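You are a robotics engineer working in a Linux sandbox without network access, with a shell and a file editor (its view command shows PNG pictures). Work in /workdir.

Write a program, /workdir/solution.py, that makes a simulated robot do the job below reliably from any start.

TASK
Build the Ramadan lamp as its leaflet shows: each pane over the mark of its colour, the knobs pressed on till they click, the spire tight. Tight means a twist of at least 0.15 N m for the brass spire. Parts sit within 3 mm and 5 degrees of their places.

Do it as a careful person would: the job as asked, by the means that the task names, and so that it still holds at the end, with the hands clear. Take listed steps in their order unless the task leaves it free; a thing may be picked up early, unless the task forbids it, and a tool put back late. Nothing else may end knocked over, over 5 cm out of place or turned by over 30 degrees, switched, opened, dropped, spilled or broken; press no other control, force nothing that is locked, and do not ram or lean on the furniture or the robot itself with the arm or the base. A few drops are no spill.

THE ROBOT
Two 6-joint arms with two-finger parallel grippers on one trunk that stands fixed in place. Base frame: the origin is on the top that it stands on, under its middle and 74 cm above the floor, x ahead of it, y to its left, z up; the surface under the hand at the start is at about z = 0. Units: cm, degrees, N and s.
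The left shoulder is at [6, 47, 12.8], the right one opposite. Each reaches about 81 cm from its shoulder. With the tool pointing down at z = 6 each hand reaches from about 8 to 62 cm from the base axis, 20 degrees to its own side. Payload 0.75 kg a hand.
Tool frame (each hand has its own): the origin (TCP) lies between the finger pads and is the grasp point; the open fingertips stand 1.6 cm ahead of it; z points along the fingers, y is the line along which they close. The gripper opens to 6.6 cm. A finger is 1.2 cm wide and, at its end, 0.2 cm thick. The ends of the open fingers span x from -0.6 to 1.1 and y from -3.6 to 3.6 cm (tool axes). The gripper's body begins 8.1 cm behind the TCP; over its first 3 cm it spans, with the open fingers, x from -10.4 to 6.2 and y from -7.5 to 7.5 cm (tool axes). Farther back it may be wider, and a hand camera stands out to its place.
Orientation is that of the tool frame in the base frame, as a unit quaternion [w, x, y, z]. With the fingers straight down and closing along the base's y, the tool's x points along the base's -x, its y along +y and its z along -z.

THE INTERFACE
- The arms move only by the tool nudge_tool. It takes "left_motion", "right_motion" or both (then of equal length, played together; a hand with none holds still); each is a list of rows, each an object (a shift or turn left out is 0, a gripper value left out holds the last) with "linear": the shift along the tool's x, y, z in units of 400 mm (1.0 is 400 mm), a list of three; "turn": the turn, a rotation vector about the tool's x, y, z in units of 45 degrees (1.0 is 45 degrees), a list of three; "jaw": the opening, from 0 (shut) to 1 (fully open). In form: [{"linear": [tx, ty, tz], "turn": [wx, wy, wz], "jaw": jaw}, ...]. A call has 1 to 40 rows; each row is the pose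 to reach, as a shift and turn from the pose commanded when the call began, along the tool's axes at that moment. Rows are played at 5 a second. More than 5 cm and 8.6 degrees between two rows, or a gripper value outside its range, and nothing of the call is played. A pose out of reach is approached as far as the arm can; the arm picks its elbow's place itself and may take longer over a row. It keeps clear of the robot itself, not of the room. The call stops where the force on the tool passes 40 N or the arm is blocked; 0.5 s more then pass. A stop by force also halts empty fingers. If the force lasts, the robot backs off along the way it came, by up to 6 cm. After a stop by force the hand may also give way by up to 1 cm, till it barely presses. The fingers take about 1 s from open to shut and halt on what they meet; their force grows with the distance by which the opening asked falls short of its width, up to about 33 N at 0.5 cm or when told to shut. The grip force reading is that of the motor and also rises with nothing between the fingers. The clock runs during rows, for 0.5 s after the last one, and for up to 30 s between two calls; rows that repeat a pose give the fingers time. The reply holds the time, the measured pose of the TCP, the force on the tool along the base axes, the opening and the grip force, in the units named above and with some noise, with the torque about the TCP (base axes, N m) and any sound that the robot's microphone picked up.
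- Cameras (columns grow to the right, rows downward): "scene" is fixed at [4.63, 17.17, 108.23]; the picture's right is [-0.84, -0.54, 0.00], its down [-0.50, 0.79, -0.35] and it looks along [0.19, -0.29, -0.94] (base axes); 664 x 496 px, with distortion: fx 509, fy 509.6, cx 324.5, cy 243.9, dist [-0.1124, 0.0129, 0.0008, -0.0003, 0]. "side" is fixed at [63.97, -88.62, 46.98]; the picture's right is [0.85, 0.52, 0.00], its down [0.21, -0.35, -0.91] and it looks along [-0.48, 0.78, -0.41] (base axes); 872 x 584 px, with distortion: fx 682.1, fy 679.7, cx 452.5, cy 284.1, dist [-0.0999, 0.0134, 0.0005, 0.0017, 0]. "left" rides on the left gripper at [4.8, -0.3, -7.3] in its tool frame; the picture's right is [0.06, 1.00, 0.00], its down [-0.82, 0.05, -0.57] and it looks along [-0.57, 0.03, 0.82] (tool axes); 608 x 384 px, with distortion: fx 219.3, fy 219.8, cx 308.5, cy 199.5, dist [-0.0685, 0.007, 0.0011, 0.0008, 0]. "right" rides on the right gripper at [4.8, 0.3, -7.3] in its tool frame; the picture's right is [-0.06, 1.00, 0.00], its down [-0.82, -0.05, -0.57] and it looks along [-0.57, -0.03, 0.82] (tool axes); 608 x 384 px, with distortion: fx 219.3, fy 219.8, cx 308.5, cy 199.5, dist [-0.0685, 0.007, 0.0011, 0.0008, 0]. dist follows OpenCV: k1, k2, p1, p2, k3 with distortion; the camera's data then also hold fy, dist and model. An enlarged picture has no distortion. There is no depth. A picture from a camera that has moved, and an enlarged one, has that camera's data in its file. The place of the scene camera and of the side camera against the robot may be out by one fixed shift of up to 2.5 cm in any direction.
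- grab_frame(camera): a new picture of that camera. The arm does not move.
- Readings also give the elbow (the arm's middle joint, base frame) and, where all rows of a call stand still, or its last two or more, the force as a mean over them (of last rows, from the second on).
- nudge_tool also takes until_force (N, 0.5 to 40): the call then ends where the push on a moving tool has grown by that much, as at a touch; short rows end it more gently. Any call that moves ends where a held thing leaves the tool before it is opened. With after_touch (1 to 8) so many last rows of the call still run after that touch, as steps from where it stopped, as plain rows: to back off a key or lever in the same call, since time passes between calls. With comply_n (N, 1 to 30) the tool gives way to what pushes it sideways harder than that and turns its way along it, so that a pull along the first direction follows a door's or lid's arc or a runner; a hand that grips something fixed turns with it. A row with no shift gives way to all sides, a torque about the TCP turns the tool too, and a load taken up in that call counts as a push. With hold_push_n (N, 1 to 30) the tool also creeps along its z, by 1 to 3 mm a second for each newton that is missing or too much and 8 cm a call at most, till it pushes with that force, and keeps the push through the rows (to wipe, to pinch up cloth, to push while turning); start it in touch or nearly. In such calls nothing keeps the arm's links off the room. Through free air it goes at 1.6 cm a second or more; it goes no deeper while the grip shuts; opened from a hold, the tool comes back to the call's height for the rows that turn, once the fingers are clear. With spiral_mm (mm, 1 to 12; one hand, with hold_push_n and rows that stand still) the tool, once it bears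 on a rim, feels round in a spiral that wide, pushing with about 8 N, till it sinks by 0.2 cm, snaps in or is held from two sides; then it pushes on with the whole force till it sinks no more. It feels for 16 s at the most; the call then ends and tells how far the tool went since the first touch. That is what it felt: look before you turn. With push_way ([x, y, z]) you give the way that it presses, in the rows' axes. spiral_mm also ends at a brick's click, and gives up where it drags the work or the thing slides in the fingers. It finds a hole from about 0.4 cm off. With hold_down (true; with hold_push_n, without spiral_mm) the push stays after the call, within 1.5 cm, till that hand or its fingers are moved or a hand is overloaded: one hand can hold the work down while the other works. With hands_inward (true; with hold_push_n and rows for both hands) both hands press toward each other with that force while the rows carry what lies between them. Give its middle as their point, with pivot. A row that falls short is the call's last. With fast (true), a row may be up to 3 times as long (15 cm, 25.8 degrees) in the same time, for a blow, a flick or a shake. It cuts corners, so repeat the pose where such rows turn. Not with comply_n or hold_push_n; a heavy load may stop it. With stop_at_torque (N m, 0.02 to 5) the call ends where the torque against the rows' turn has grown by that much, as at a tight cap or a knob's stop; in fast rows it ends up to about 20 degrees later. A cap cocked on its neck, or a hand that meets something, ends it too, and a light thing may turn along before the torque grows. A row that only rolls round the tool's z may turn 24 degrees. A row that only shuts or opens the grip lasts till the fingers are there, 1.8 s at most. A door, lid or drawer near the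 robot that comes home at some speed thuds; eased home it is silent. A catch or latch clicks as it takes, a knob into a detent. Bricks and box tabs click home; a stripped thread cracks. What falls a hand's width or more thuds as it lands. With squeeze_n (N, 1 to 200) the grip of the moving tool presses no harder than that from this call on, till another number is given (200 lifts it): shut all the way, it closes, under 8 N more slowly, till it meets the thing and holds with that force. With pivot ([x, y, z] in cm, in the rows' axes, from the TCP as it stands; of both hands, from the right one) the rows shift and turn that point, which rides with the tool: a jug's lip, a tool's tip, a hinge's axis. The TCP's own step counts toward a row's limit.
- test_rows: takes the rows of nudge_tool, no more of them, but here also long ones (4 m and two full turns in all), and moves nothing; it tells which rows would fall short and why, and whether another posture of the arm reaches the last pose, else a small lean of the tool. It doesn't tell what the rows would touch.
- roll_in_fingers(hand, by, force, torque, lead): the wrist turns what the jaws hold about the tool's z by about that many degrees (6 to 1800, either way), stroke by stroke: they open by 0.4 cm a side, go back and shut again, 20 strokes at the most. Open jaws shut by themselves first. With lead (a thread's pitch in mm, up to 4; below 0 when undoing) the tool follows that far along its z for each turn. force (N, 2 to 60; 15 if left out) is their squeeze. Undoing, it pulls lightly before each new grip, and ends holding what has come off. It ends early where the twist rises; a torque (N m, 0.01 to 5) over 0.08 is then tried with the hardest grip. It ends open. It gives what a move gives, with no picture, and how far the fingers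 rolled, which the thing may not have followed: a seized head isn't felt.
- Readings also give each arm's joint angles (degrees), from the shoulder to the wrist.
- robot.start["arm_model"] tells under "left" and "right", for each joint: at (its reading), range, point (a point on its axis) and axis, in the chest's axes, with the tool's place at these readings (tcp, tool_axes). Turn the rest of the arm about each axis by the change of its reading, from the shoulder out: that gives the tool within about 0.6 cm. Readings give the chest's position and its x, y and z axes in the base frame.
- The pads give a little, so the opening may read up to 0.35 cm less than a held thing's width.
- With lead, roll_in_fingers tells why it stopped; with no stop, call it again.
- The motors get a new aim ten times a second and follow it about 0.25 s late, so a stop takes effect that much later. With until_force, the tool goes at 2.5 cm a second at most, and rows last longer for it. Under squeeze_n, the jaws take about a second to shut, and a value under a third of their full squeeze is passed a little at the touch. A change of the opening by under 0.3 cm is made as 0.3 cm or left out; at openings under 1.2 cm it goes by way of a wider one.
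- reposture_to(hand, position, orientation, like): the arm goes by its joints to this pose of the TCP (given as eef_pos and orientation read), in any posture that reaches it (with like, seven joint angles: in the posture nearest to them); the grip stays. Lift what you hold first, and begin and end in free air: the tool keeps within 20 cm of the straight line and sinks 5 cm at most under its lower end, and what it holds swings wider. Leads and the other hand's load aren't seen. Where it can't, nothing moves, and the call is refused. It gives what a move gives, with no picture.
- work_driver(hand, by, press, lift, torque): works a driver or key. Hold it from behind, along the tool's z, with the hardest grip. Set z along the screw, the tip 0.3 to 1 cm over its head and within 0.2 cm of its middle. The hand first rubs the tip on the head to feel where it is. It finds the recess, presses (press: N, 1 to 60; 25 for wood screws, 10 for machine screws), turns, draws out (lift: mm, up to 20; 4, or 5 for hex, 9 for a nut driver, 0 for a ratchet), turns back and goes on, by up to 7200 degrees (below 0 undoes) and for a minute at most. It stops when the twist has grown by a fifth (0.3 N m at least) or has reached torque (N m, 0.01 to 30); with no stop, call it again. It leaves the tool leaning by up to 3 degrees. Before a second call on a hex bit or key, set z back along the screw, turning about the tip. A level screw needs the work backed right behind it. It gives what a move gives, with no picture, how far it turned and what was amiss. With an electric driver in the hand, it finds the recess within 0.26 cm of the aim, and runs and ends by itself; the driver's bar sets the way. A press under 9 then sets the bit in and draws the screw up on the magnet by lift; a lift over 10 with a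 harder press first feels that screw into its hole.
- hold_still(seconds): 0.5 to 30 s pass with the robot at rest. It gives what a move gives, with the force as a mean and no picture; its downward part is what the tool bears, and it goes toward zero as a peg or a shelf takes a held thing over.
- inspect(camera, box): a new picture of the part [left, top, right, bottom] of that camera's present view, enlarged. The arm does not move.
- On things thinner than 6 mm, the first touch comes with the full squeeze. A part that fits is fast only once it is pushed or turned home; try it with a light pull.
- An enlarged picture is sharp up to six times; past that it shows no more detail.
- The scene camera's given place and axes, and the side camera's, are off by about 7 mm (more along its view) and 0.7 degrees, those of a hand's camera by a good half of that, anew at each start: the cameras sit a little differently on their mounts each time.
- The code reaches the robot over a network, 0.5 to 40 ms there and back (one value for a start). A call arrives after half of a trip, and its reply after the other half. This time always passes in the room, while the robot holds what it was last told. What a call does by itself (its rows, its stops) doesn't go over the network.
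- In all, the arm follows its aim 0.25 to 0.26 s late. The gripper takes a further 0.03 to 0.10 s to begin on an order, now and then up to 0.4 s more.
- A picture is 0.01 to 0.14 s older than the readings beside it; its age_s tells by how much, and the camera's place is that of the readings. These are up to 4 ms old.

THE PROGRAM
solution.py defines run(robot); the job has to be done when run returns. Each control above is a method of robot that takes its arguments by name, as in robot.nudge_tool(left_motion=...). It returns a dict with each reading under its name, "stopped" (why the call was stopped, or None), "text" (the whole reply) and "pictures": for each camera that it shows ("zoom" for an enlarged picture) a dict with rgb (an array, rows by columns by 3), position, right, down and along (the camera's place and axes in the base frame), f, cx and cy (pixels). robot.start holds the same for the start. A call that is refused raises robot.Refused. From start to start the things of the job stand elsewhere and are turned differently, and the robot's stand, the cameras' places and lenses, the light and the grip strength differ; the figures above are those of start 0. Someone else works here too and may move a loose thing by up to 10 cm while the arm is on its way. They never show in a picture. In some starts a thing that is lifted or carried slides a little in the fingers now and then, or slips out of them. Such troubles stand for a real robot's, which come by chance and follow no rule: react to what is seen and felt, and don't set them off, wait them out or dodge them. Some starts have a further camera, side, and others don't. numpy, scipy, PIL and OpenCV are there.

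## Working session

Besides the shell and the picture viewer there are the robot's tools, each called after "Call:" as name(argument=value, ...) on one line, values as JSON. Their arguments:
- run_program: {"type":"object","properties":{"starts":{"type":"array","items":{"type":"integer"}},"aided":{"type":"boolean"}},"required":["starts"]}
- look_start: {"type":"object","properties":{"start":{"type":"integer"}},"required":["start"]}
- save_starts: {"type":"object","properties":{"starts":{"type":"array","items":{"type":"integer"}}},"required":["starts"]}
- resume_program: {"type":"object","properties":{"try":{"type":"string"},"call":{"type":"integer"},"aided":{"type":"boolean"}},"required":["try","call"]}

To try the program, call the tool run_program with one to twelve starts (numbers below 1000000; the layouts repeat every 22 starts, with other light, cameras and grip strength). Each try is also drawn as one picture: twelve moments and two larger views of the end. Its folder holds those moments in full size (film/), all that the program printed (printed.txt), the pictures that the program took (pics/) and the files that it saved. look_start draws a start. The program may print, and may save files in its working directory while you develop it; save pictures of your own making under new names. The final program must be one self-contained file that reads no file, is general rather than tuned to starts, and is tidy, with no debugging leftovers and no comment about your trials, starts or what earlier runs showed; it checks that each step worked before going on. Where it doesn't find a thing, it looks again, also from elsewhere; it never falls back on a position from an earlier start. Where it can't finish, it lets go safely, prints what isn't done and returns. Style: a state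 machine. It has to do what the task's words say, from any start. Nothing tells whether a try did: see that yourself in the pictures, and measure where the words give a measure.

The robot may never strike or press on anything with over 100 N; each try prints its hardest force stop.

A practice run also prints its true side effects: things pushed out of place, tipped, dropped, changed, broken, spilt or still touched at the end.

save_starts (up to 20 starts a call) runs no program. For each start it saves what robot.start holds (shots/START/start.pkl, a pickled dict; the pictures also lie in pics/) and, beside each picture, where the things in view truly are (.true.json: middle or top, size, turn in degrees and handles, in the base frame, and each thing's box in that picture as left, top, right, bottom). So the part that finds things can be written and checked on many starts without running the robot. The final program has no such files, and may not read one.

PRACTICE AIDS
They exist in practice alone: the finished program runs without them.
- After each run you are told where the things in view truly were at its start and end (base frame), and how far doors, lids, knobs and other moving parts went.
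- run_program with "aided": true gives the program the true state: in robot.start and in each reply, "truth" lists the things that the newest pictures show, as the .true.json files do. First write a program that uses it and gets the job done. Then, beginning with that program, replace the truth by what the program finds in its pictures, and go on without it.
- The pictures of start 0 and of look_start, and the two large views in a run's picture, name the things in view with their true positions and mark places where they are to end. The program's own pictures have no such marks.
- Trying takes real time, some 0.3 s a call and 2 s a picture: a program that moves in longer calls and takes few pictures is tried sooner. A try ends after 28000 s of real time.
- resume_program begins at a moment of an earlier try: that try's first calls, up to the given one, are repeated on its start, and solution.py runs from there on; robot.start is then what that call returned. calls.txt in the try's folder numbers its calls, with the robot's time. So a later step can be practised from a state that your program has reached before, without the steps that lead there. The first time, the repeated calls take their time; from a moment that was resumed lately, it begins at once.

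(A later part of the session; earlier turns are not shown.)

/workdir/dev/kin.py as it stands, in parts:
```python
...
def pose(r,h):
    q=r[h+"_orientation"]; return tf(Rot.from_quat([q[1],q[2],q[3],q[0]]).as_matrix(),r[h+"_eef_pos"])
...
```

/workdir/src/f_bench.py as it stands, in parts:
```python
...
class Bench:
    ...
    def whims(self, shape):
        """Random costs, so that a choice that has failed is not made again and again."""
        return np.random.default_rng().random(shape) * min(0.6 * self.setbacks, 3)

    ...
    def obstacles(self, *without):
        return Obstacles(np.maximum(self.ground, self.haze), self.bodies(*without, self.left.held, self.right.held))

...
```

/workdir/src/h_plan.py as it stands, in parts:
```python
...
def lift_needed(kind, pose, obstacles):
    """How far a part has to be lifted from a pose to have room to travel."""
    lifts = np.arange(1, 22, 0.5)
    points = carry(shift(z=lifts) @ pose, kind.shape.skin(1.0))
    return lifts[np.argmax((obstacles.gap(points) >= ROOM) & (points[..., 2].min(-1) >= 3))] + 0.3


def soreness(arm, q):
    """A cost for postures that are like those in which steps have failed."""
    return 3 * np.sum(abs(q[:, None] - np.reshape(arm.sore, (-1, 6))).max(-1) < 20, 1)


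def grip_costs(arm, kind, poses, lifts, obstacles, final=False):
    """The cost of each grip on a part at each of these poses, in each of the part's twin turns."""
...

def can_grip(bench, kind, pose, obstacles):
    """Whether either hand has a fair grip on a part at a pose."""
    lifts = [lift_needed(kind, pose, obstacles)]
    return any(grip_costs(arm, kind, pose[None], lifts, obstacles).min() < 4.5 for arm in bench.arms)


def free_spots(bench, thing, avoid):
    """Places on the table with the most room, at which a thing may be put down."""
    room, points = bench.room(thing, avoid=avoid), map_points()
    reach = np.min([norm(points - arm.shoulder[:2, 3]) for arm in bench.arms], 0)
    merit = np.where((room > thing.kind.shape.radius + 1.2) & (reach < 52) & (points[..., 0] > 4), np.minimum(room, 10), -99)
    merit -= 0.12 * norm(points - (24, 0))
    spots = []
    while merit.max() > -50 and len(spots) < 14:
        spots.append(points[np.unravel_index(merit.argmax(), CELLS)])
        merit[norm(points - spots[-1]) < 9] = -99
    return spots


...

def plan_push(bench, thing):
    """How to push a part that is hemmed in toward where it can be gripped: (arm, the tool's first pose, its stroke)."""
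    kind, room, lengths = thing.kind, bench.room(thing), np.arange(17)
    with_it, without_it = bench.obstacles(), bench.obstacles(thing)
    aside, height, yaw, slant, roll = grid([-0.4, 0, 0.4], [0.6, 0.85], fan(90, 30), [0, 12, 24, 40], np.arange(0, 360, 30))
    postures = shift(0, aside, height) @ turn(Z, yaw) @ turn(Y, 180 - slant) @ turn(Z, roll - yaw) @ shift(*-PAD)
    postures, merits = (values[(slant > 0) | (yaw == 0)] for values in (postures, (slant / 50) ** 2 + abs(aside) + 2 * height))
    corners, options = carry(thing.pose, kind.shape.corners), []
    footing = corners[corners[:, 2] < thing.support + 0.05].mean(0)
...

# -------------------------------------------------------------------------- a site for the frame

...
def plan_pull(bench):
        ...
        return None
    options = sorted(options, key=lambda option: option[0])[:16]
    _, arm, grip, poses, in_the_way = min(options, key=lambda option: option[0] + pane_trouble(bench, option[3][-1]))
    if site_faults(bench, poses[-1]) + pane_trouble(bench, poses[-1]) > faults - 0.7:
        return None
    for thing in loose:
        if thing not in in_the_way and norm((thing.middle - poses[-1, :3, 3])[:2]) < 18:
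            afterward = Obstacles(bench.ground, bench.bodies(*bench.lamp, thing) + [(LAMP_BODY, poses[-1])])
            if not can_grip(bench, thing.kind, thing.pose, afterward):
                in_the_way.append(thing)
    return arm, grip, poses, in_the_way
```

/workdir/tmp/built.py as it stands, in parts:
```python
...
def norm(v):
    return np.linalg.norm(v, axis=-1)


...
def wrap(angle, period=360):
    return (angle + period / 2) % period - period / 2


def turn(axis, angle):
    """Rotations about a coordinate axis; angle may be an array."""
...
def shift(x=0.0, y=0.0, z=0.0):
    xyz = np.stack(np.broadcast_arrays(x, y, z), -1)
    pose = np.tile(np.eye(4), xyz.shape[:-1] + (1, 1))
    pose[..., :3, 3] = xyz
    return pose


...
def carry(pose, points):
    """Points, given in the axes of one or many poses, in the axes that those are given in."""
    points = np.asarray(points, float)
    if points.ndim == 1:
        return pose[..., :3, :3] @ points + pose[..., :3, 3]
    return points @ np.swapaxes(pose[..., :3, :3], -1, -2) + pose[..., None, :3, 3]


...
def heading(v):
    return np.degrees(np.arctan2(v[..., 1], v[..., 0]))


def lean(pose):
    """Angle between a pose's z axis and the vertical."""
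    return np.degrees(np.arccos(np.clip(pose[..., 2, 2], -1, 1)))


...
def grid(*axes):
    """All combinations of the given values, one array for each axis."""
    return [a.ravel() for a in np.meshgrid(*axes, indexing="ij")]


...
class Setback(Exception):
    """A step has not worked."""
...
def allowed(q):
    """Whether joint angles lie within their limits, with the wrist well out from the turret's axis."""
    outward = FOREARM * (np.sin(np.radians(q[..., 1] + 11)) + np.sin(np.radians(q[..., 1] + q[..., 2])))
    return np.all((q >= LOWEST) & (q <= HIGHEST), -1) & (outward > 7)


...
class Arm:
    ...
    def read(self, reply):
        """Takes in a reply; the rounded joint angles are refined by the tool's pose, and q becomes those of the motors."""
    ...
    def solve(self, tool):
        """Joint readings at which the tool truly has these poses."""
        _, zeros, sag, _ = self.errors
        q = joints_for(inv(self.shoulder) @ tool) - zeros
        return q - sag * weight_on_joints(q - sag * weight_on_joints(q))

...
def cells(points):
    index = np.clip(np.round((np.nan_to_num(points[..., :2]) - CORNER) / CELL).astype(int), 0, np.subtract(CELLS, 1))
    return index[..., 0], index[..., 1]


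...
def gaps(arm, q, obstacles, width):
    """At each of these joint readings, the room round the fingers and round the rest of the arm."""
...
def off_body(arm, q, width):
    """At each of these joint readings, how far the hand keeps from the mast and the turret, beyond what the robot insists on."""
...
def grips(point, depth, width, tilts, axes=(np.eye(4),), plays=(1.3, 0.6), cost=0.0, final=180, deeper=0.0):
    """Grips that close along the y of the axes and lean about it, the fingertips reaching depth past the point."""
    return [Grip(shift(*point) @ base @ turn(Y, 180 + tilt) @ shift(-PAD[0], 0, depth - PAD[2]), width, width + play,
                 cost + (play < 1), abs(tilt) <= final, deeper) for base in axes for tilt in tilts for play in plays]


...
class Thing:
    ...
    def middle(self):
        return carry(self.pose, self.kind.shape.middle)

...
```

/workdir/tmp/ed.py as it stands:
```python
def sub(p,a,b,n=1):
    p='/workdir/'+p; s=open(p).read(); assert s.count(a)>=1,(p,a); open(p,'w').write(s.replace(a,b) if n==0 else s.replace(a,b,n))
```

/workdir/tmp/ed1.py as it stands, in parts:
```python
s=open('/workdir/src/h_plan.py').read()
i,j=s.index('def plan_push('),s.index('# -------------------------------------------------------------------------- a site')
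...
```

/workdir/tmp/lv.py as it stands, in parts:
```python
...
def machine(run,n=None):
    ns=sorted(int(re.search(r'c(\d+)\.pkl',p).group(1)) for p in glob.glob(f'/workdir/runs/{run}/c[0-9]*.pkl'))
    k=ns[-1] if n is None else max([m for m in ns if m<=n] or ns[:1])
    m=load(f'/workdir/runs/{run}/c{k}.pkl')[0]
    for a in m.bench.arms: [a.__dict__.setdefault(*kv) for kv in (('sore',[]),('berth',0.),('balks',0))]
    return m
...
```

```bash
cd /workdir/tmp && cat > pm.py <<'EOF'
from lv import *
m=machine('046_start27',2056); b=m.bench; t=min(b.loose,key=lambda t:norm(t.middle[:2]-(8.7,1.5)))
print('frame',b.the(frame).pose[:2,3].round(1),'knob',t.middle.round(1),'axis',round(heading(t.pose[:3,2])),[(x.kind.name[:5],x.middle[:2].round()) for x in b.loose if norm(x.middle-t.middle)<22])
obs=b.obstacles(t)
ys=np.arange(-14,15,2)
print('      ',' '.join('%4d'%y for y in ys))
for dx in (0,-2):
  for yaw in (0,-25,25,90):
    t0=time.time()
    poses=np.array([shift(t.middle[0]+dx,y)@turn(Z,yaw)@shift(*-t.middle[:2])@t.pose for y in ys])
    lifts=[lift_needed(knob,p,obs) for p in poses]
    c=np.min([grip_costs(a,knob,poses,lifts,obs).min((1,2)) for a in b.arms],0)
    print('%2d %3d'%(dx,yaw),' '.join('%4.1f'%x for x in c),'%.1fs'%(time.time()-t0))
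EOF
timeout 550 python pm.py
```

```text
frame [26.3  8.3] knob [8.6 1.6 0.7] axis 97 [('board', array([12., -3.])), ('knob', array([9., 2.]))]
        -14  -12  -10   -8   -6   -4   -2    0    2    4    6    8   10   12   14
 0   0  inf  inf  inf  inf  inf  inf  inf  inf  inf  inf  inf  1.4  1.4  0.0  0.0 0.9s
 0 -25  inf  inf  inf  inf  inf  inf  inf  inf  inf  5.5  3.0  1.9  1.5  0.1  0.1 0.9s
 0  25  inf  inf  inf  inf  inf  inf  inf  inf  inf  inf  inf  inf  1.0  0.1  0.2 0.8s
 0  90  inf  inf  inf  inf  inf  inf  inf  inf  inf  inf  inf  inf  0.2  0.2  0.2 0.7s
-2   0  1.4  2.0  1.9  0.9  2.4  4.2  inf  4.5  4.4  inf  3.8  0.9  0.2  0.1  0.0 0.9s
-2 -25  1.3  1.3  0.5  0.5  1.7  2.5  2.9  4.3  inf  4.4  1.1  0.4  0.2  0.4  0.1 1.0s
-2  25  5.5  1.6  1.5  1.3  2.2  2.6  3.6  inf  inf  3.8  3.0  0.9  0.6  0.2  0.1 0.9s
-2  90  0.3  0.5  0.2  0.2  0.6  1.4  2.5  2.3  2.1  5.5  5.2  1.0  0.3  0.2  0.2 0.8s
```

```bash
cd /workdir/tmp && cat > pm2.py <<'EOF'
from lv import *
import h_plan
for n in (2191,2238,2260):
    m=machine('046_start27',n); b=m.bench; t=min(b.loose,key=lambda t:norm(t.middle[:2]-(8.7,1.5)))
    B=b.the(board).pose
    print('knob',t.middle.round(2),'axis',round(heading(t.pose[:3,2])),'board',B[:2,3].round(2),round(heading(B[:3,0])),'in board',carry(inv(B),t.middle).round(2), [len(a.sore) for a in b.arms])
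    room=b.room(t)
    for bearing in (0,15,180,-15):
        way=turn(Z,heading(t.pose[:3,2])+bearing)[:3,0]
        print(bearing,room[cells(t.middle+np.outer(np.arange(0,17,2),way))].round(1))
print(BOARD.corners.min(0),BOARD.corners.max(0))
EOF
timeout 550 python pm2.py; grep -n " T " ../runs/046_start27/log.txt | tail -8 | cut -c1-170
```

```text
knob [ 8.89 -0.85  0.66] axis 73 board [11.88 -2.99] 85 in board [1.86 3.18 0.66] [0, 0]
0 [0.8 0.4 0.  0.  0.  0.  0.6 2.6 4.4]
15 [0.8 0.8 1.  1.2 1.1 1.2 1.7 3.2 5.2]
180 [0.8 1.  1.4 1.8 2.2 2.6 3.  3.5 4.1]
-15 [0.8 0.  0.  0.  0.  0.  0.  1.3 2.4]
knob [9.18 1.29 0.66] axis 67 board [11.88 -2.99] 85 in board [4.02 3.07 0.66] [1, 1]
0 [0.6 0.  0.  0.  0.  0.4 2.4 4.3 5.4]
15 [0.6 0.6 0.4 0.4 0.3 1.  3.  5.  7. ]
180 [0.6 1.2 1.8 2.4 3.  3.7 4.1 4.8 5.4]
-15 [0.6 0.  0.  0.  0.  0.  1.4 1.9 1.3]
knob [9.16 1.3  0.66] axis 67 board [11.88 -2.99] 85 in board [4.03 3.1  0.66] [5, 5]
0 [0.6 0.  0.  0.  0.  0.4 2.4 4.3 5.4]
15 [0.6 0.6 0.4 0.4 0.3 1.  3.  5.  7. ]
180 [0.6 1.2 1.8 2.4 3.  3.7 4.3 5.  5.6]
-15 [0.6 0.  0.  0.  0.  0.  1.4 1.9 1.3]
[-13.   -2.5   0. ] [13.   2.5  2. ]
440:   [1990] T corner knob [20.   7.2 14.9] -17.0 0
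447:   [2011] T held corner knob off [-0.06  0.18 -0.03] tilt 0
466:   [2056] T corner knob [30.4  3.2 14.9] -33.0 0
471:   [2085] T corner knob [9.2 4.1 0.6] 169.0 90
479:   [2123] T corner knob [ 8.4 -0.5  0.6] 174.0 90
487:   [2157] T corner knob [ 8.8 -3.   0.6] 168.0 90
495:   [2188] T corner knob [ 9.  -1.   0.6] 163.0 90
503:   [2235] T corner knob [9.3 1.2 0.6] 157.0 90
```

```bash
cd /workdir/tmp && python - <<'EOF'
import re
p='/workdir/src/h_plan.py'; s=open(p).read()
a=s.index('def can_grip'); z=s.index('def free_spots')
s=s[:a]+'''def grip_trouble(bench, kind, poses, obstacles):
    """The cost of the best grip that either hand has on a part at each of these poses."""
    lifts = [lift_needed(kind, pose, obstacles) for pose in poses]
    return np.min([grip_costs(arm, kind, poses, lifts, obstacles).min((1, 2)) for arm in bench.arms], 0)


'''+s[z:]
a=s.index('def plan_push'); z=s.index('# -------------------------------------------------------------------------- a site')
s=s[:a]+'''def strokes(arm, tools, costs, way, lengths, obstacles):
    """For each length that the shut fingers can go along a way, the cost and the best of these poses to begin from.
    The first of the two obstacle maps holds for the way down, the second for the stroke."""
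    for ahead, above in [(0, 0), (0, 3)] + [(length, 0) for length in lengths]:
        q = arm.solve(shift(*ahead * way + above * UP) @ tools)
        good = allowed(q)
        good[good] = off_body(arm, q[good], 0) > 0.3
        tips, body = gaps(arm, q[good], obstacles[int(ahead > 0)], 0)
        costs = costs[good] + np.maximum(0.4 - tips, 0) + 0.05 * (MARGINS[-1] - body) + soreness(arm, q[good]) / 5
        tools, costs = (values[(tips >= 0.05) & (body >= 0.8)] for values in (tools[good], costs))
        if ahead and len(tools):
            yield costs.min(), tools[costs.argmin()]


def plan_push(bench, thing):
    """How to push a part that is hemmed in toward where it can be gripped: (arm, the tool's first pose, its stroke)."""
    kind, room, lengths = thing.kind, bench.room(thing), np.arange(0, 17, 1.5)
    obstacles = bench.obstacles(), bench.obstacles(thing)
    aside, height, yaw, slant, roll = grid(fan(0.6, 0.3)[:5], [0.6, 0.85], fan(90, 30), [0, 12, 24, 40], np.arange(0, 360, 30))
    postures = shift(0, aside, height) @ turn(Z, yaw) @ turn(Y, 180 - slant) @ turn(Z, roll - yaw) @ shift(*-PAD)
    merits = (slant / 50) ** 2 + 4 * aside ** 2 + 2 * height
    postures, merits = (values[(slant > 0) | (yaw == 0)] for values in (postures, merits))
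    corners, options = carry(thing.pose, kind.shape.corners), []
    footing = corners[corners[:, 2] < thing.support + 0.05].mean(0)
    swerved = shift(*footing) @ turn(Z, [-20, 20]) @ shift(*-footing) @ thing.pose
    for bearing in np.arange(0, 360, 15):
        strays = (lean(thing.pose) > 45) * (4 if bearing % 90 else bearing % 180 == 0)  # what lies rolls only across its axis
        course = turn(Z, heading(thing.pose[:3, 2]) + bearing + 2 * np.ptp(bench.whims(2)) * (-1) ** bench.setbacks)
        way = course[:3, 0]
        spare = room[cells(thing.middle + np.outer(lengths, way))]
        free = lengths[np.logical_and.accumulate(spare > min(spare[0], kind.shape.radius) - 0.4)]
        tools = shift(*footing[:2], thing.support) @ course @ shift(((corners - footing) @ way).min() - 1.0) @ postures
        pushes = [(arm, k, *best) for arm in bench.arms
                  for k, best in enumerate(strokes(arm, tools, merits, way, free + 1.5, obstacles)) if k]
        if pushes:
            ends = (shift(*np.outer(way, free))[:, None] @ swerved).reshape(-1, 4, 4)
            trouble = np.minimum(grip_trouble(bench, kind, ends, obstacles[1]), 12).reshape(-1, 2).mean(1)
            for arm, k, cost, tool in pushes:
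                onward = min(trouble[k], 2 + np.min(trouble[k:] + 0.3 * (free[k:] - free[k])))
                options.append((cost + onward + strays + free[k] / 10 + bench.whims(()), arm, tool, (free[k] + 1.5) * way))
    if not options:
        raise Setback(f"there is no way to get at the {kind.name}")
    return min(options, key=lambda option: option[0])[1:]


'''+s[z:]
s=s.replace("if not can_grip(bench, thing.kind, thing.pose, afterward):","if grip_trouble(bench, thing.kind, thing.pose[None], afterward)[0] > 4.5:")
open(p,'w').write(s)
EOF
cat > pp.py <<'EOF'
from lv import *
for run,n,xy in (('046_start27',2056,(8.7,1.5)),('046_start27',2088,(8.7,1.5)),('046_start27',2191,(8.7,1.5)),('046_start27',2238,(8.7,1.5)),('044_start18',1476,(3.6,-6.8)),('040_start5',1000,(8,1)),('044_start21',1500,(-.5,-8.8))):
    m=machine(run,n); b=m.bench; t=min(b.loose,key=lambda t:norm(t.middle[:2]-xy)); t0=time.time()
    try:
        arm,tool,stroke=plan_push(b,t); print(run,t.kind.name,t.middle.round(1),'axis',round(heading(t.pose[:3,2])),arm.side,'tilt',round(180-lean(tool)),carry(tool,PAD).round(1),stroke.round(1),off_body(arm,arm.solve(tool[None]),0),round(time.time()-t0,1),flush=True)
    except Setback as e: print(run,t.middle.round(1),e,round(time.time()-t0,1))
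EOF
timeout 570 python pp.py
```

```text
046_start27 knob [8.6 1.6 0.7] axis 97 right tilt 24 [ 8.3 -0.7  0.6] [-0.9  7.4  0. ] [2.11] 12.3
046_start27 knob [9.1 4.2 0.7] axis 79 right tilt 12 [9.2 6.5 0.6] [-0.6 -2.9  0. ] [3.38] 12.0
046_start27 knob [ 8.9 -0.9  0.7] axis 73 left tilt 24 [ 8.2 -3.2  0.6] [-0.2  7.5  0. ] [2.43] 11.0
046_start27 knob [9.2 1.3 0.7] axis 67 right tilt 24 [8.9 3.6 0.6] [-0.5 -3.   0. ] [2.28] 11.1
044_start18 knob [ 3.6 -6.8  0.7] axis -114 left tilt 40 [ 4.8 -4.9  0.6] [-3.1 -6.8  0. ] [0.59] 24.6
040_start5 knob [ 8.2 -0.2  0.7] axis 97 left tilt 24 [ 7.9 -2.4  0.6] [-0.8  5.9  0. ] [1.63] 12.4
044_start21 knob [-0.2 -9.   0.7] axis -13 right tilt 24 [-2.3 -8.5  0.6] [ 8.8 -2.1  0. ] [1.95] 32.6
```

```bash
cd /workdir/tmp && python - <<'EOF'
from ed import sub
sub('src/h_plan.py','''        costs = costs[good] + np.maximum(0.4 - tips, 0) + 0.05 * (MARGINS[-1] - body) + soreness(arm, q[good]) / 5
''','''        costs = costs[good] + (np.maximum(0.4 - tips, 0) + 0.05 * (MARGINS[-1] - body) + soreness(arm, q[good]) / 3) / (1 + ahead)
''')
sub('src/h_plan.py','''min(trouble[k], 2 + np.min(trouble[k:] + 0.3 * (free[k:] - free[k])))''','''min(trouble[k], 4 + np.min(trouble[k:] + 0.3 * (free[k:] - free[k])))''')
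sub('src/h_plan.py','''.reshape(-1, 2).mean(1)''','''.reshape(-1, 2).max(1)''')
sub('src/h_plan.py','''    if not options:
        raise Setback(f"there is no way to get at the {kind.name}")
''','''    plan_push.options = options
    if not options:
        raise Setback(f"there is no way to get at the {kind.name}")
''')
EOF
sed -i 's/,flush=True)$/,[(round(o[0],1),o[1].side[0],o[3][:2].round(1).tolist()) for o in sorted(plan_push.options,key=lambda o:o[0])[:4]],flush=True)/' pp.py; timeout 570 python pp.py | sed 's/np.float64//g'; grep -n "plan\.cost\|plan_push\." ../build.py
```

```text
046_start27 knob [8.6 1.6 0.7] axis 97 right tilt 24 [ 8.3 -0.7  0.6] [-0.9  7.4  0. ] [2.11] 13.4 [((5.6), 'r', [-0.9, 7.4]), ((5.6), 'l', [-0.9, 7.4]), ((6.0), 'l', [-1.5, 11.9]), ((6.1), 'l', [-1.7, 13.4])]
046_start27 knob [9.1 4.2 0.7] axis 79 left tilt 24 [9.3 6.5 0.6] [-1.  -4.4  0. ] [3.56] 14.5 [((11.2), 'l', [-1.0, -4.4]), ((11.4), 'r', [-0.6, -2.9]), ((11.8), 'l', [-0.6, -2.9]), ((12.3), 'r', [-1.0, -4.4])]
046_start27 knob [ 8.9 -0.9  0.7] axis 73 left tilt 24 [ 8.2 -3.2  0.6] [-0.2 10.5  0. ] [2.37] 12.6 [((13.7), 'l', [-0.2, 10.5]), ((14.0), 'r', [-0.2, 10.5]), ((14.7), 'r', [-0.1, 7.5]), ((15.0), 'r', [-0.1, 6.0])]
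046_start27 knob [9.2 1.3 0.7] axis 67 right tilt 24 [8.8 3.6 0.8] [ -2.3 -16.3   0. ] [2.48] 12.2 [((14.9), 'r', [-2.3, -16.3]), ((14.9), 'r', [-2.5, -17.8]), ((17.1), 'r', [-2.1, -14.9]), ((18.6), 'l', [-1.0, -7.4])]
044_start18 knob [ 3.6 -6.8  0.7] axis -114 left tilt 40 [ 4.8 -4.9  0.6] [-2.4 -5.5  0. ] [0.59] 27.2 [((4.7), 'l', [-2.4, -5.5]), ((4.7), 'l', [-3.1, -6.8]), ((5.0), 'r', [-4.3, -9.6]), ((5.2), 'r', [-4.9, -11.0])]
040_start5 knob [ 8.2 -0.2  0.7] axis 97 right tilt 24 [8.6 2.  0.6] [ -2.4 -17.8   0. ] [2.73] 13.7 [((8.2), 'r', [-2.4, -17.8]), ((8.8), 'l', [-1.0, 7.4]), ((8.8), 'r', [-1.0, 7.4]), ((9.7), 'r', [-2.0, -14.9])]
044_start21 knob [-0.2 -9.   0.7] axis -13 right tilt 24 [-2.3 -8.5  0.6] [10.2 -2.4  0. ] [1.95] 32.5 [((4.1), 'r', [10.2, -2.4]), ((4.2), 'r', [13.1, -3.1]), ((4.3), 'r', [8.8, -2.1]), ((4.3), 'r', [11.7, -2.8])]
12:        if isinstance(node,ast.Assign) and ast.unparse(node.targets[0]) in('LISTENERS','thing.note','self.score','plan.cost'): gone=True
```

```bash
cd /workdir/tmp && python - <<'EOF'
from ed import sub
sub('src/h_plan.py','''.reshape(-1, 2).max(1)''','''.reshape(-1, 2).mean(1)''')
sub('src/h_plan.py','''free[k] / 10''','''free[k] / 5''')
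sub('src/h_plan.py','''        strays = (lean(thing.pose) > 45) * (4 if bearing % 90 else bearing % 180 == 0)  # what lies rolls only across its axis
''','''        strays = (lean(thing.pose) > 45) * min(abs(wrap(bearing, 90)) / 7, 4)  # what lies goes along or across its axis
''')
EOF
cat > pm3.py <<'EOF'
from lv import *
for n in (2056,2238):
  m=machine('046_start27',n); b=m.bench; t=min(b.loose,key=lambda t:norm(t.middle[:2]-(8.7,1.5)))
  obs=b.obstacles(t); print(n,t.middle.round(2))
  for off in (0,0.3,-0.3):
    G=[g for o in (off,) for g in grips((0,0,1.2),0.42,2.4,fan(40,10),turn(X,[90,-90]),plays=[0.8])]
    for a in b.arms:
        out=[]
        for k,g in enumerate(G):
            tools=t.pose@knob.twins@g.pose@shift(off)
            tools=tools[(abs(tools[:,2,1])<.12)&(tools[:,2,2]<.05)]
            for T in tools:
                q=a.solve(T[None]); tilt=180-lean(T)
                if not allowed(q)[0] or tilt>42: continue
                tips,body=gaps(a,q,obs,g.opening); ob=off_body(a,q,g.opening)
                if tips[0]>0 and body[0]>.5 and ob[0]>-1.5: out.append((round(tilt),round(float(T[0,2]),1),round(float(tips[0]),2),round(float(ob[0]),1),round(q[0,5])))
        print(off,a.side,sorted(set(out))[:7])
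EOF
timeout 570 python pm3.py
```

```text
2056 [8.62 1.6  0.65]
0 left []
0 right []
0.3 left []
0.3 right []
-0.3 left []
-0.3 right []
2238 [9.18 1.29 0.66]
0 left []
0 right []
0.3 left []
0.3 right []
-0.3 left []
-0.3 right []
```

```bash
cd /workdir/tmp && cat > pm3.py <<'EOF'
from lv import *
n=2056
m=machine('046_start27',n); b=m.bench; t=min(b.loose,key=lambda t:norm(t.middle[:2]-(8.7,1.5)))
obs=b.obstacles(t); print(n,t.middle.round(2), carry(inv(b.the(board).pose),t.middle).round(2))
G=grips((0,0,1.2),0.42,2.4,fan(30,10),turn(X,[90,-90]),plays=[0.8])
for a in b.arms[:1]:
    out=[]
    for k,g in enumerate(G):
        tools=t.pose@knob.twins@g.pose
        tools=tools[(abs(tools[:,2,1])<.12)&(tools[:,2,2]<.05)]
        for T in tools:
            q=a.solve(T[None]); tilt=180-lean(T)
            if tilt>42: continue
            tips,body=gaps(a,q,obs,g.opening); ob=off_body(a,q,g.opening)
            out.append((round(float(T[0,2]),1),round(float(T[0,0])),bool(allowed(q)[0]),round(float(tips[0]),2),round(float(body[0]),1),round(float(ob[0]),1),round(q[0,5])))
    for o in sorted(set(out)): print(o)
EOF
timeout 570 python pm3.py
```

```text
2056 [8.62 1.6  0.65] [4.27 3.66 0.65]
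(-0.6, -1, True, 0.0, 0.0, 2.8, -61)
(-0.6, -1, True, 0.0, 0.0, 2.9, -58)
(-0.6, 1, True, 0.0, 0.0, 2.4, 118)
(-0.6, 1, True, 0.0, 0.0, 2.4, 121)
(-0.5, -1, True, 0.0, 0.0, 2.7, -65)
(-0.5, 1, True, 0.0, 0.4, 2.4, 114)
(-0.4, -1, True, 0.0, 0.0, 2.5, -70)
(-0.4, 1, True, 0.0, 0.9, 1.9, 110)
(-0.3, -1, True, 0.0, 0.0, 2.1, -79)
(-0.3, -1, True, 0.0, 0.0, 2.3, -74)
(-0.3, 1, True, 0.0, 0.0, -0.4, 100)
(-0.3, 1, True, 0.0, 0.4, 0.8, 105)
(-0.2, -1, True, 0.0, 0.0, 1.3, -84)
(-0.2, 1, True, 0.0, 0.0, -1.7, 95)
(-0.1, -1, True, 0.0, 0.0, 0.5, -89)
(-0.1, 1, True, 0.0, 0.0, -2.2, 90)
(-0.0, -1, True, 0.0, 0.0, -0.4, -94)
(-0.0, 1, True, 0.0, 0.0, -2.2, 85)
(0.1, -1, True, 0.0, 0.0, -1.2, -99)
(0.1, 1, True, 0.0, 0.0, -2.1, 80)
(0.2, -1, True, 0.0, 0.0, -1.9, -104)
(0.2, 1, True, 0.0, 0.0, -1.8, 75)
(0.3, -1, True, 0.0, 0.0, -2.5, -113)
(0.3, -1, True, 0.0, 0.0, -2.1, -109)
(0.3, 1, True, 0.0, 0.0, -2.1, 71)
(0.3, 1, True, 0.0, 0.0, -1.9, 66)
(0.4, -1, True, 0.0, 0.0, -3.2, -117)
(0.4, 1, True, 0.0, 0.0, -2.0, 63)
(0.5, -1, True, 0.0, 0.0, -3.9, -120)
(0.5, 1, True, 0.0, 0.0, -2.6, 59)
(0.6, -1, True, 0.0, 0.0, -4.7, -126)
(0.6, -1, True, 0.0, 0.0, -4.4, -123)
(0.6, 1, True, 0.0, 0.0, -3.5, 53)
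(0.6, 1, True, 0.0, 0.0, -3.1, 56)
```

```bash
cd /workdir/tmp && timeout 570 python pp.py | sed 's/np.float64//g' | cut -c1-250
```

```text
046_start27 knob [8.6 1.6 0.7] axis 97 right tilt 24 [ 8.3 -0.7  0.6] [-0.9  7.4  0. ] [2.11] 13.4 [((5.0), 'r', [-0.9, 7.4]), ((5.0), 'l', [-0.9, 7.4]), ((5.7), 'l', [-1.1, 8.9]), ((5.7), 'r', [-1.1, 8.9])]
046_start27 knob [9.1 4.2 0.7] axis 79 right tilt 12 [9.2 6.5 0.6] [-0.6 -2.9  0. ] [3.39] 13.5 [((10.8), 'r', [-0.6, -2.9]), ((11.0), 'l', [-0.6, -2.9]), ((11.0), 'l', [-0.9, -4.4]), ((11.1), 'l', [-0.2, 3.0])]
046_start27 knob [ 8.9 -0.9  0.7] axis 73 left tilt 24 [ 8.2 -3.2  0.6] [-0.3  9.   0. ] [2.42] 11.8 [((13.2), 'l', [-0.3, 9.0]), ((13.2), 'l', [-0.3, 10.5]), ((13.5), 'r', [-0.1, 3.0]), ((13.7), 'l', [-0.2, 6.0])]
046_start27 knob [9.2 1.3 0.7] axis 67 left tilt 24 [8.9 3.6 0.6] [ -1.8 -10.3   0. ] [2.39] 13.2 [((14.9), 'l', [-1.8, -10.3]), ((15.0), 'l', [-0.8, -4.4]), ((15.1), 'l', [-2.1, -11.8]), ((15.2), 'l', [-1.0, -5.9])]
044_start18 knob [ 3.6 -6.8  0.7] axis -114 left tilt 40 [ 4.8 -4.9  0.6] [-2.4 -5.5  0. ] [0.59] 26.9 [((4.0), 'l', [-2.4, -5.5]), ((4.1), 'l', [-3.1, -6.8]), ((4.3), 'l', [-1.8, -4.1]), ((4.5), 'r', [-2.4, -5.5])]
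040_start5 knob [ 8.2 -0.2  0.7] axis 97 left tilt 40 [ 7.9 -2.4  0.8] [-1.   7.4  0. ] [2.36] 13.8 [((7.7), 'l', [-1.0, 7.4]), ((7.7), 'r', [-1.0, 7.4]), ((7.9), 'r', [-2.4, -17.8]), ((8.8), 'r', [-1.8, -13.4])]
044_start21 knob [-0.2 -9.   0.7] axis -13 right tilt 24 [-2.3 -8.5  0.6] [ 8.8 -2.1  0. ] [1.95] 34.1 [((3.7), 'r', [8.8, -2.1]), ((4.0), 'r', [10.2, -2.4]), ((4.2), 'r', [5.8, -1.4]), ((4.2), 'r', [11.7, -2.8])]
```

```bash
cd /workdir/tmp && python - <<'EOF'
from ed import sub
sub('src/h_plan.py','''    for bearing in np.arange(0, 360, 15):
        strays''','''    for bearing in np.add.outer([0, 90, 180, 270], [-30, -15, -7, 0, 7, 15, 30, 45]).ravel():
        strays''')
sub('src/h_plan.py','''bearing + 2 * np.ptp(bench.whims(2)) * (-1) ** bench.setbacks)''','''bearing + 2 * np.diff(bench.whims(2))[0])''')
sub('src/h_plan.py','''fan(0.6, 0.3)[:5]''','''np.linspace(-0.6, 0.6, 5)''')
EOF
timeout 400 python pp.py | sed 's/np.float64//g' | cut -c1-250 | head -4; python - <<'EOF'
from ed import sub
sub('src/h_plan.py','''    plan_push.options = options
''','')
EOF
cat ../build.py ../dev/wrapper.py; diff ../solution.py ../dev/wrapper.py && echo same
```

```text
046_start27 knob [8.6 1.6 0.7] axis 97 right tilt 24 [ 8.3 -0.7  0.6] [-0.9  7.4  0. ] [2.11] 19.9 [((5.0), 'r', [-0.9, 7.4]), ((5.0), 'l', [-0.9, 7.4]), ((5.7), 'l', [-1.1, 8.9]), ((5.7), 'r', [-1.1, 8.9])]
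046_start27 knob [9.1 4.2 0.7] axis 79 left tilt 24 [8.5 2.  0.6] [0.3 3.  0. ] [1.3] 21.1 [((10.3), 'l', [0.3, 3.0]), ((10.3), 'l', [0.4, 4.5]), ((10.5), 'r', [0.3, 3.0]), ((10.5), 'l', [-0.6, -2.9])]
046_start27 knob [ 8.9 -0.9  0.7] axis 73 left tilt 24 [8.8 1.4 0.6] [-2.1 -8.7  0. ] [2.13] 18.6 [((6.9), 'l', [-2.1, -8.7]), ((8.9), 'r', [-2.9, -17.8]), ((9.1), 'l', [-2.5, -10.2]), ((9.4), 'r', [-1.5, -17.9])]
046_start27 knob [9.2 1.3 0.7] axis 67 right tilt 24 [8.8 3.6 0.8] [ -2.5 -17.8   0. ] [2.49] 14.6 [((13.0), 'r', [-2.5, -17.8]), ((13.0), 'r', [-2.3, -16.3]), ((13.2), 'l', [-1.9, -13.4]), ((13.5), 'r', [-1.9, -13.4])]
"""concatenates src/*.py into one self-contained file: build.py [out]"""
import ast,re,sys
ORDER='a_geometry c_shapes b_arm d_vision e_room e2_things f_bench g_survey h_plan i_skills j_machine'.split()
parts=[]
for name in ORDER:
    text=open(f'/workdir/src/{name}.py').read(); lines=text.split('\n'); drop=set()
    for node in ast.walk(ast.parse(text)):
        gone=False
        if isinstance(node,ast.ImportFrom) and node.module in ORDER: gone=True
        if isinstance(node,ast.Expr) and isinstance(node.value,ast.Call) and getattr(node.value.func,'id','')=='note': gone=True
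        if isinstance(node,ast.FunctionDef) and node.name=='note': gone=True
        if isinstance(node,ast.Assign) and ast.unparse(node.targets[0]) in('LISTENERS','thing.note','self.score','plan.cost'): gone=True
        if gone: drop|=set(range(node.lineno-1,node.end_lineno))
    parts.append('\n'.join(l for i,l in enumerate(lines) if i not in drop).strip('\n'))
out=re.sub(r'\n{4,}','\n\n\n','\n\n\n'.join(parts))+'\n'
tree=ast.parse(out)
assert 'note' not in re.findall(r'\w+',out)
# unused names
defs=[n.name for n in ast.walk(tree) if isinstance(n,(ast.FunctionDef,ast.ClassDef))]+[t.id for n in tree.body if isinstance(n,ast.Assign) for x in n.targets for t in ast.walk(x) if isinstance(t,ast.Name)]
words=re.findall(r'\w+',out)
print('unused:',[d for d in defs if words.count(d)<2 and not d.startswith('__')])
for f in ast.walk(tree):
    if isinstance(f,ast.FunctionDef):
        st={n.id for n in ast.walk(f) if isinstance(n,ast.Name) and isinstance(n.ctx,ast.Store)}|{a.arg for a in f.args.args}; ld={n.id for n in ast.walk(f) if isinstance(n,ast.Name) and isinstance(n.ctx,ast.Load)}
        if st-ld-{'_','self'}: print('unused local in',f.name,st-ld-{'_','self'})
open(sys.argv[1] if len(sys.argv)>1 else '/workdir/solution.py','w').write(out)
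print(out.count('\n'),'lines; longest',max(map(len,out.split('\n'))))
import sys; sys.path.insert(0,'/workdir/dev')
from drive import *
def run(robot):
    go(robot,pics=1)
same
```

```bash
cd /workdir && cat dev/drive.py
```

```text
"""dev runner: logs, checkpoints (cN.pkl = (machine, state name)), resume"""
from harness import *
import harness,a_geometry,j_machine
from j_machine import *
def go(robot,resume=None,stop=None,prepare=None,pics=True):
    byref(); robot=Proxy(robot); show=noter(robot,pics)
    def listen(*a,machine=None,**k):
        show(*a,**k)
        if machine is not None:
            if a[1] in('choose','deliver','fasten','recover','search','find_lamp'):
                t=machine.trouble; machine.trouble=None; dump('c%d'%robot.n,(machine,a[1],type(t).__name__,str(t),getattr(t,'thing',None))); machine.trouble=t
            if stop and stop(machine,a[1]): raise StopIteration
    a_geometry.LISTENERS.append(listen)
    if resume:
        robot.n=int(re.search(r'c(\d+)\.pkl',resume).group(1)); C=load('/workdir/runs/'+resume)
        if prepare: m,state=prepare(C)
        else:
            m,state=C[:2]
            m.trouble=Lost(C[4]) if C[2]=='Lost' else Dropped(C[3]) if C[2]=='Dropped' else Setback(C[3])
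        revive(m.bench,robot)
    else: m,state=Builder(robot),'take_bearings'
    known=[]; slid={}
    def on_truth(truth,quiet=False):
        for t in truth:
            c=np.array(t['centre']); name=t['name'].split()[-1]; word=' '.join(t['name'].split()[-2:])
            held=[a for a in m.bench.arms if a.held and name in a.held.kind.name and norm(carry(a.tool@a.grip,a.held.kind.shape.middle)-c)<2.0]
            if held:
                a=held[0]; e=carry(inv(a.tool),c)
                if id(a.held) not in slid or norm(e-slid[id(a.held)])>.17: log('   [%d] T held'%robot.n,word,'off',e-carry(a.grip,a.held.kind.shape.middle),'tilt',t.get('tilt')); slid[id(a.held)]=e
            elif not any(n==t['name'] and norm(c-p)<.25 for n,p in known):
                known.append((t['name'],c))
                if not quiet: log('   [%d] T'%robot.n,word,c,t.get('yaw'),t.get('tilt'))
    robot.on_truth=on_truth; on_truth(robot.start.get('truth',[]),True)
    try: m.run(getattr(m,state),robot.Refused)
    except StopIteration: pass
    log('END cpu %.0f'%time.process_time(),'MB',__import__('resource').getrusage(0).ru_maxrss//1024)
```

```bash
cd /workdir && grep -h END runs/046_*/log.txt runs/044_*/log.txt | cut -c1-60; free -m | head -2; df -h /workdir | tail -1; python build.py tmp/built.py; cp -r src tmp/src_ctx12
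```

```text
END cpu 312 MB 384
END cpu 101 MB 266
END cpu 141 MB 363
END cpu 263 MB 362
END cpu 364 MB 360
END cpu 273 MB 378
END cpu 332 MB 388
END cpu 171 MB 361
END cpu 245 MB 374
END cpu 243 MB 393
END cpu 195 MB 388
END cpu 266 MB 389
END cpu 289 MB 352
END cpu 250 MB 362
END cpu 222 MB 359
END cpu 222 MB 389
               total        used        free      shared  buff/cache   available
Mem:            3984         412        3481          13         377        3571
/dev/vda        252G  9.5G   72G  12% /
unused: []
2377 lines; longest 138
```

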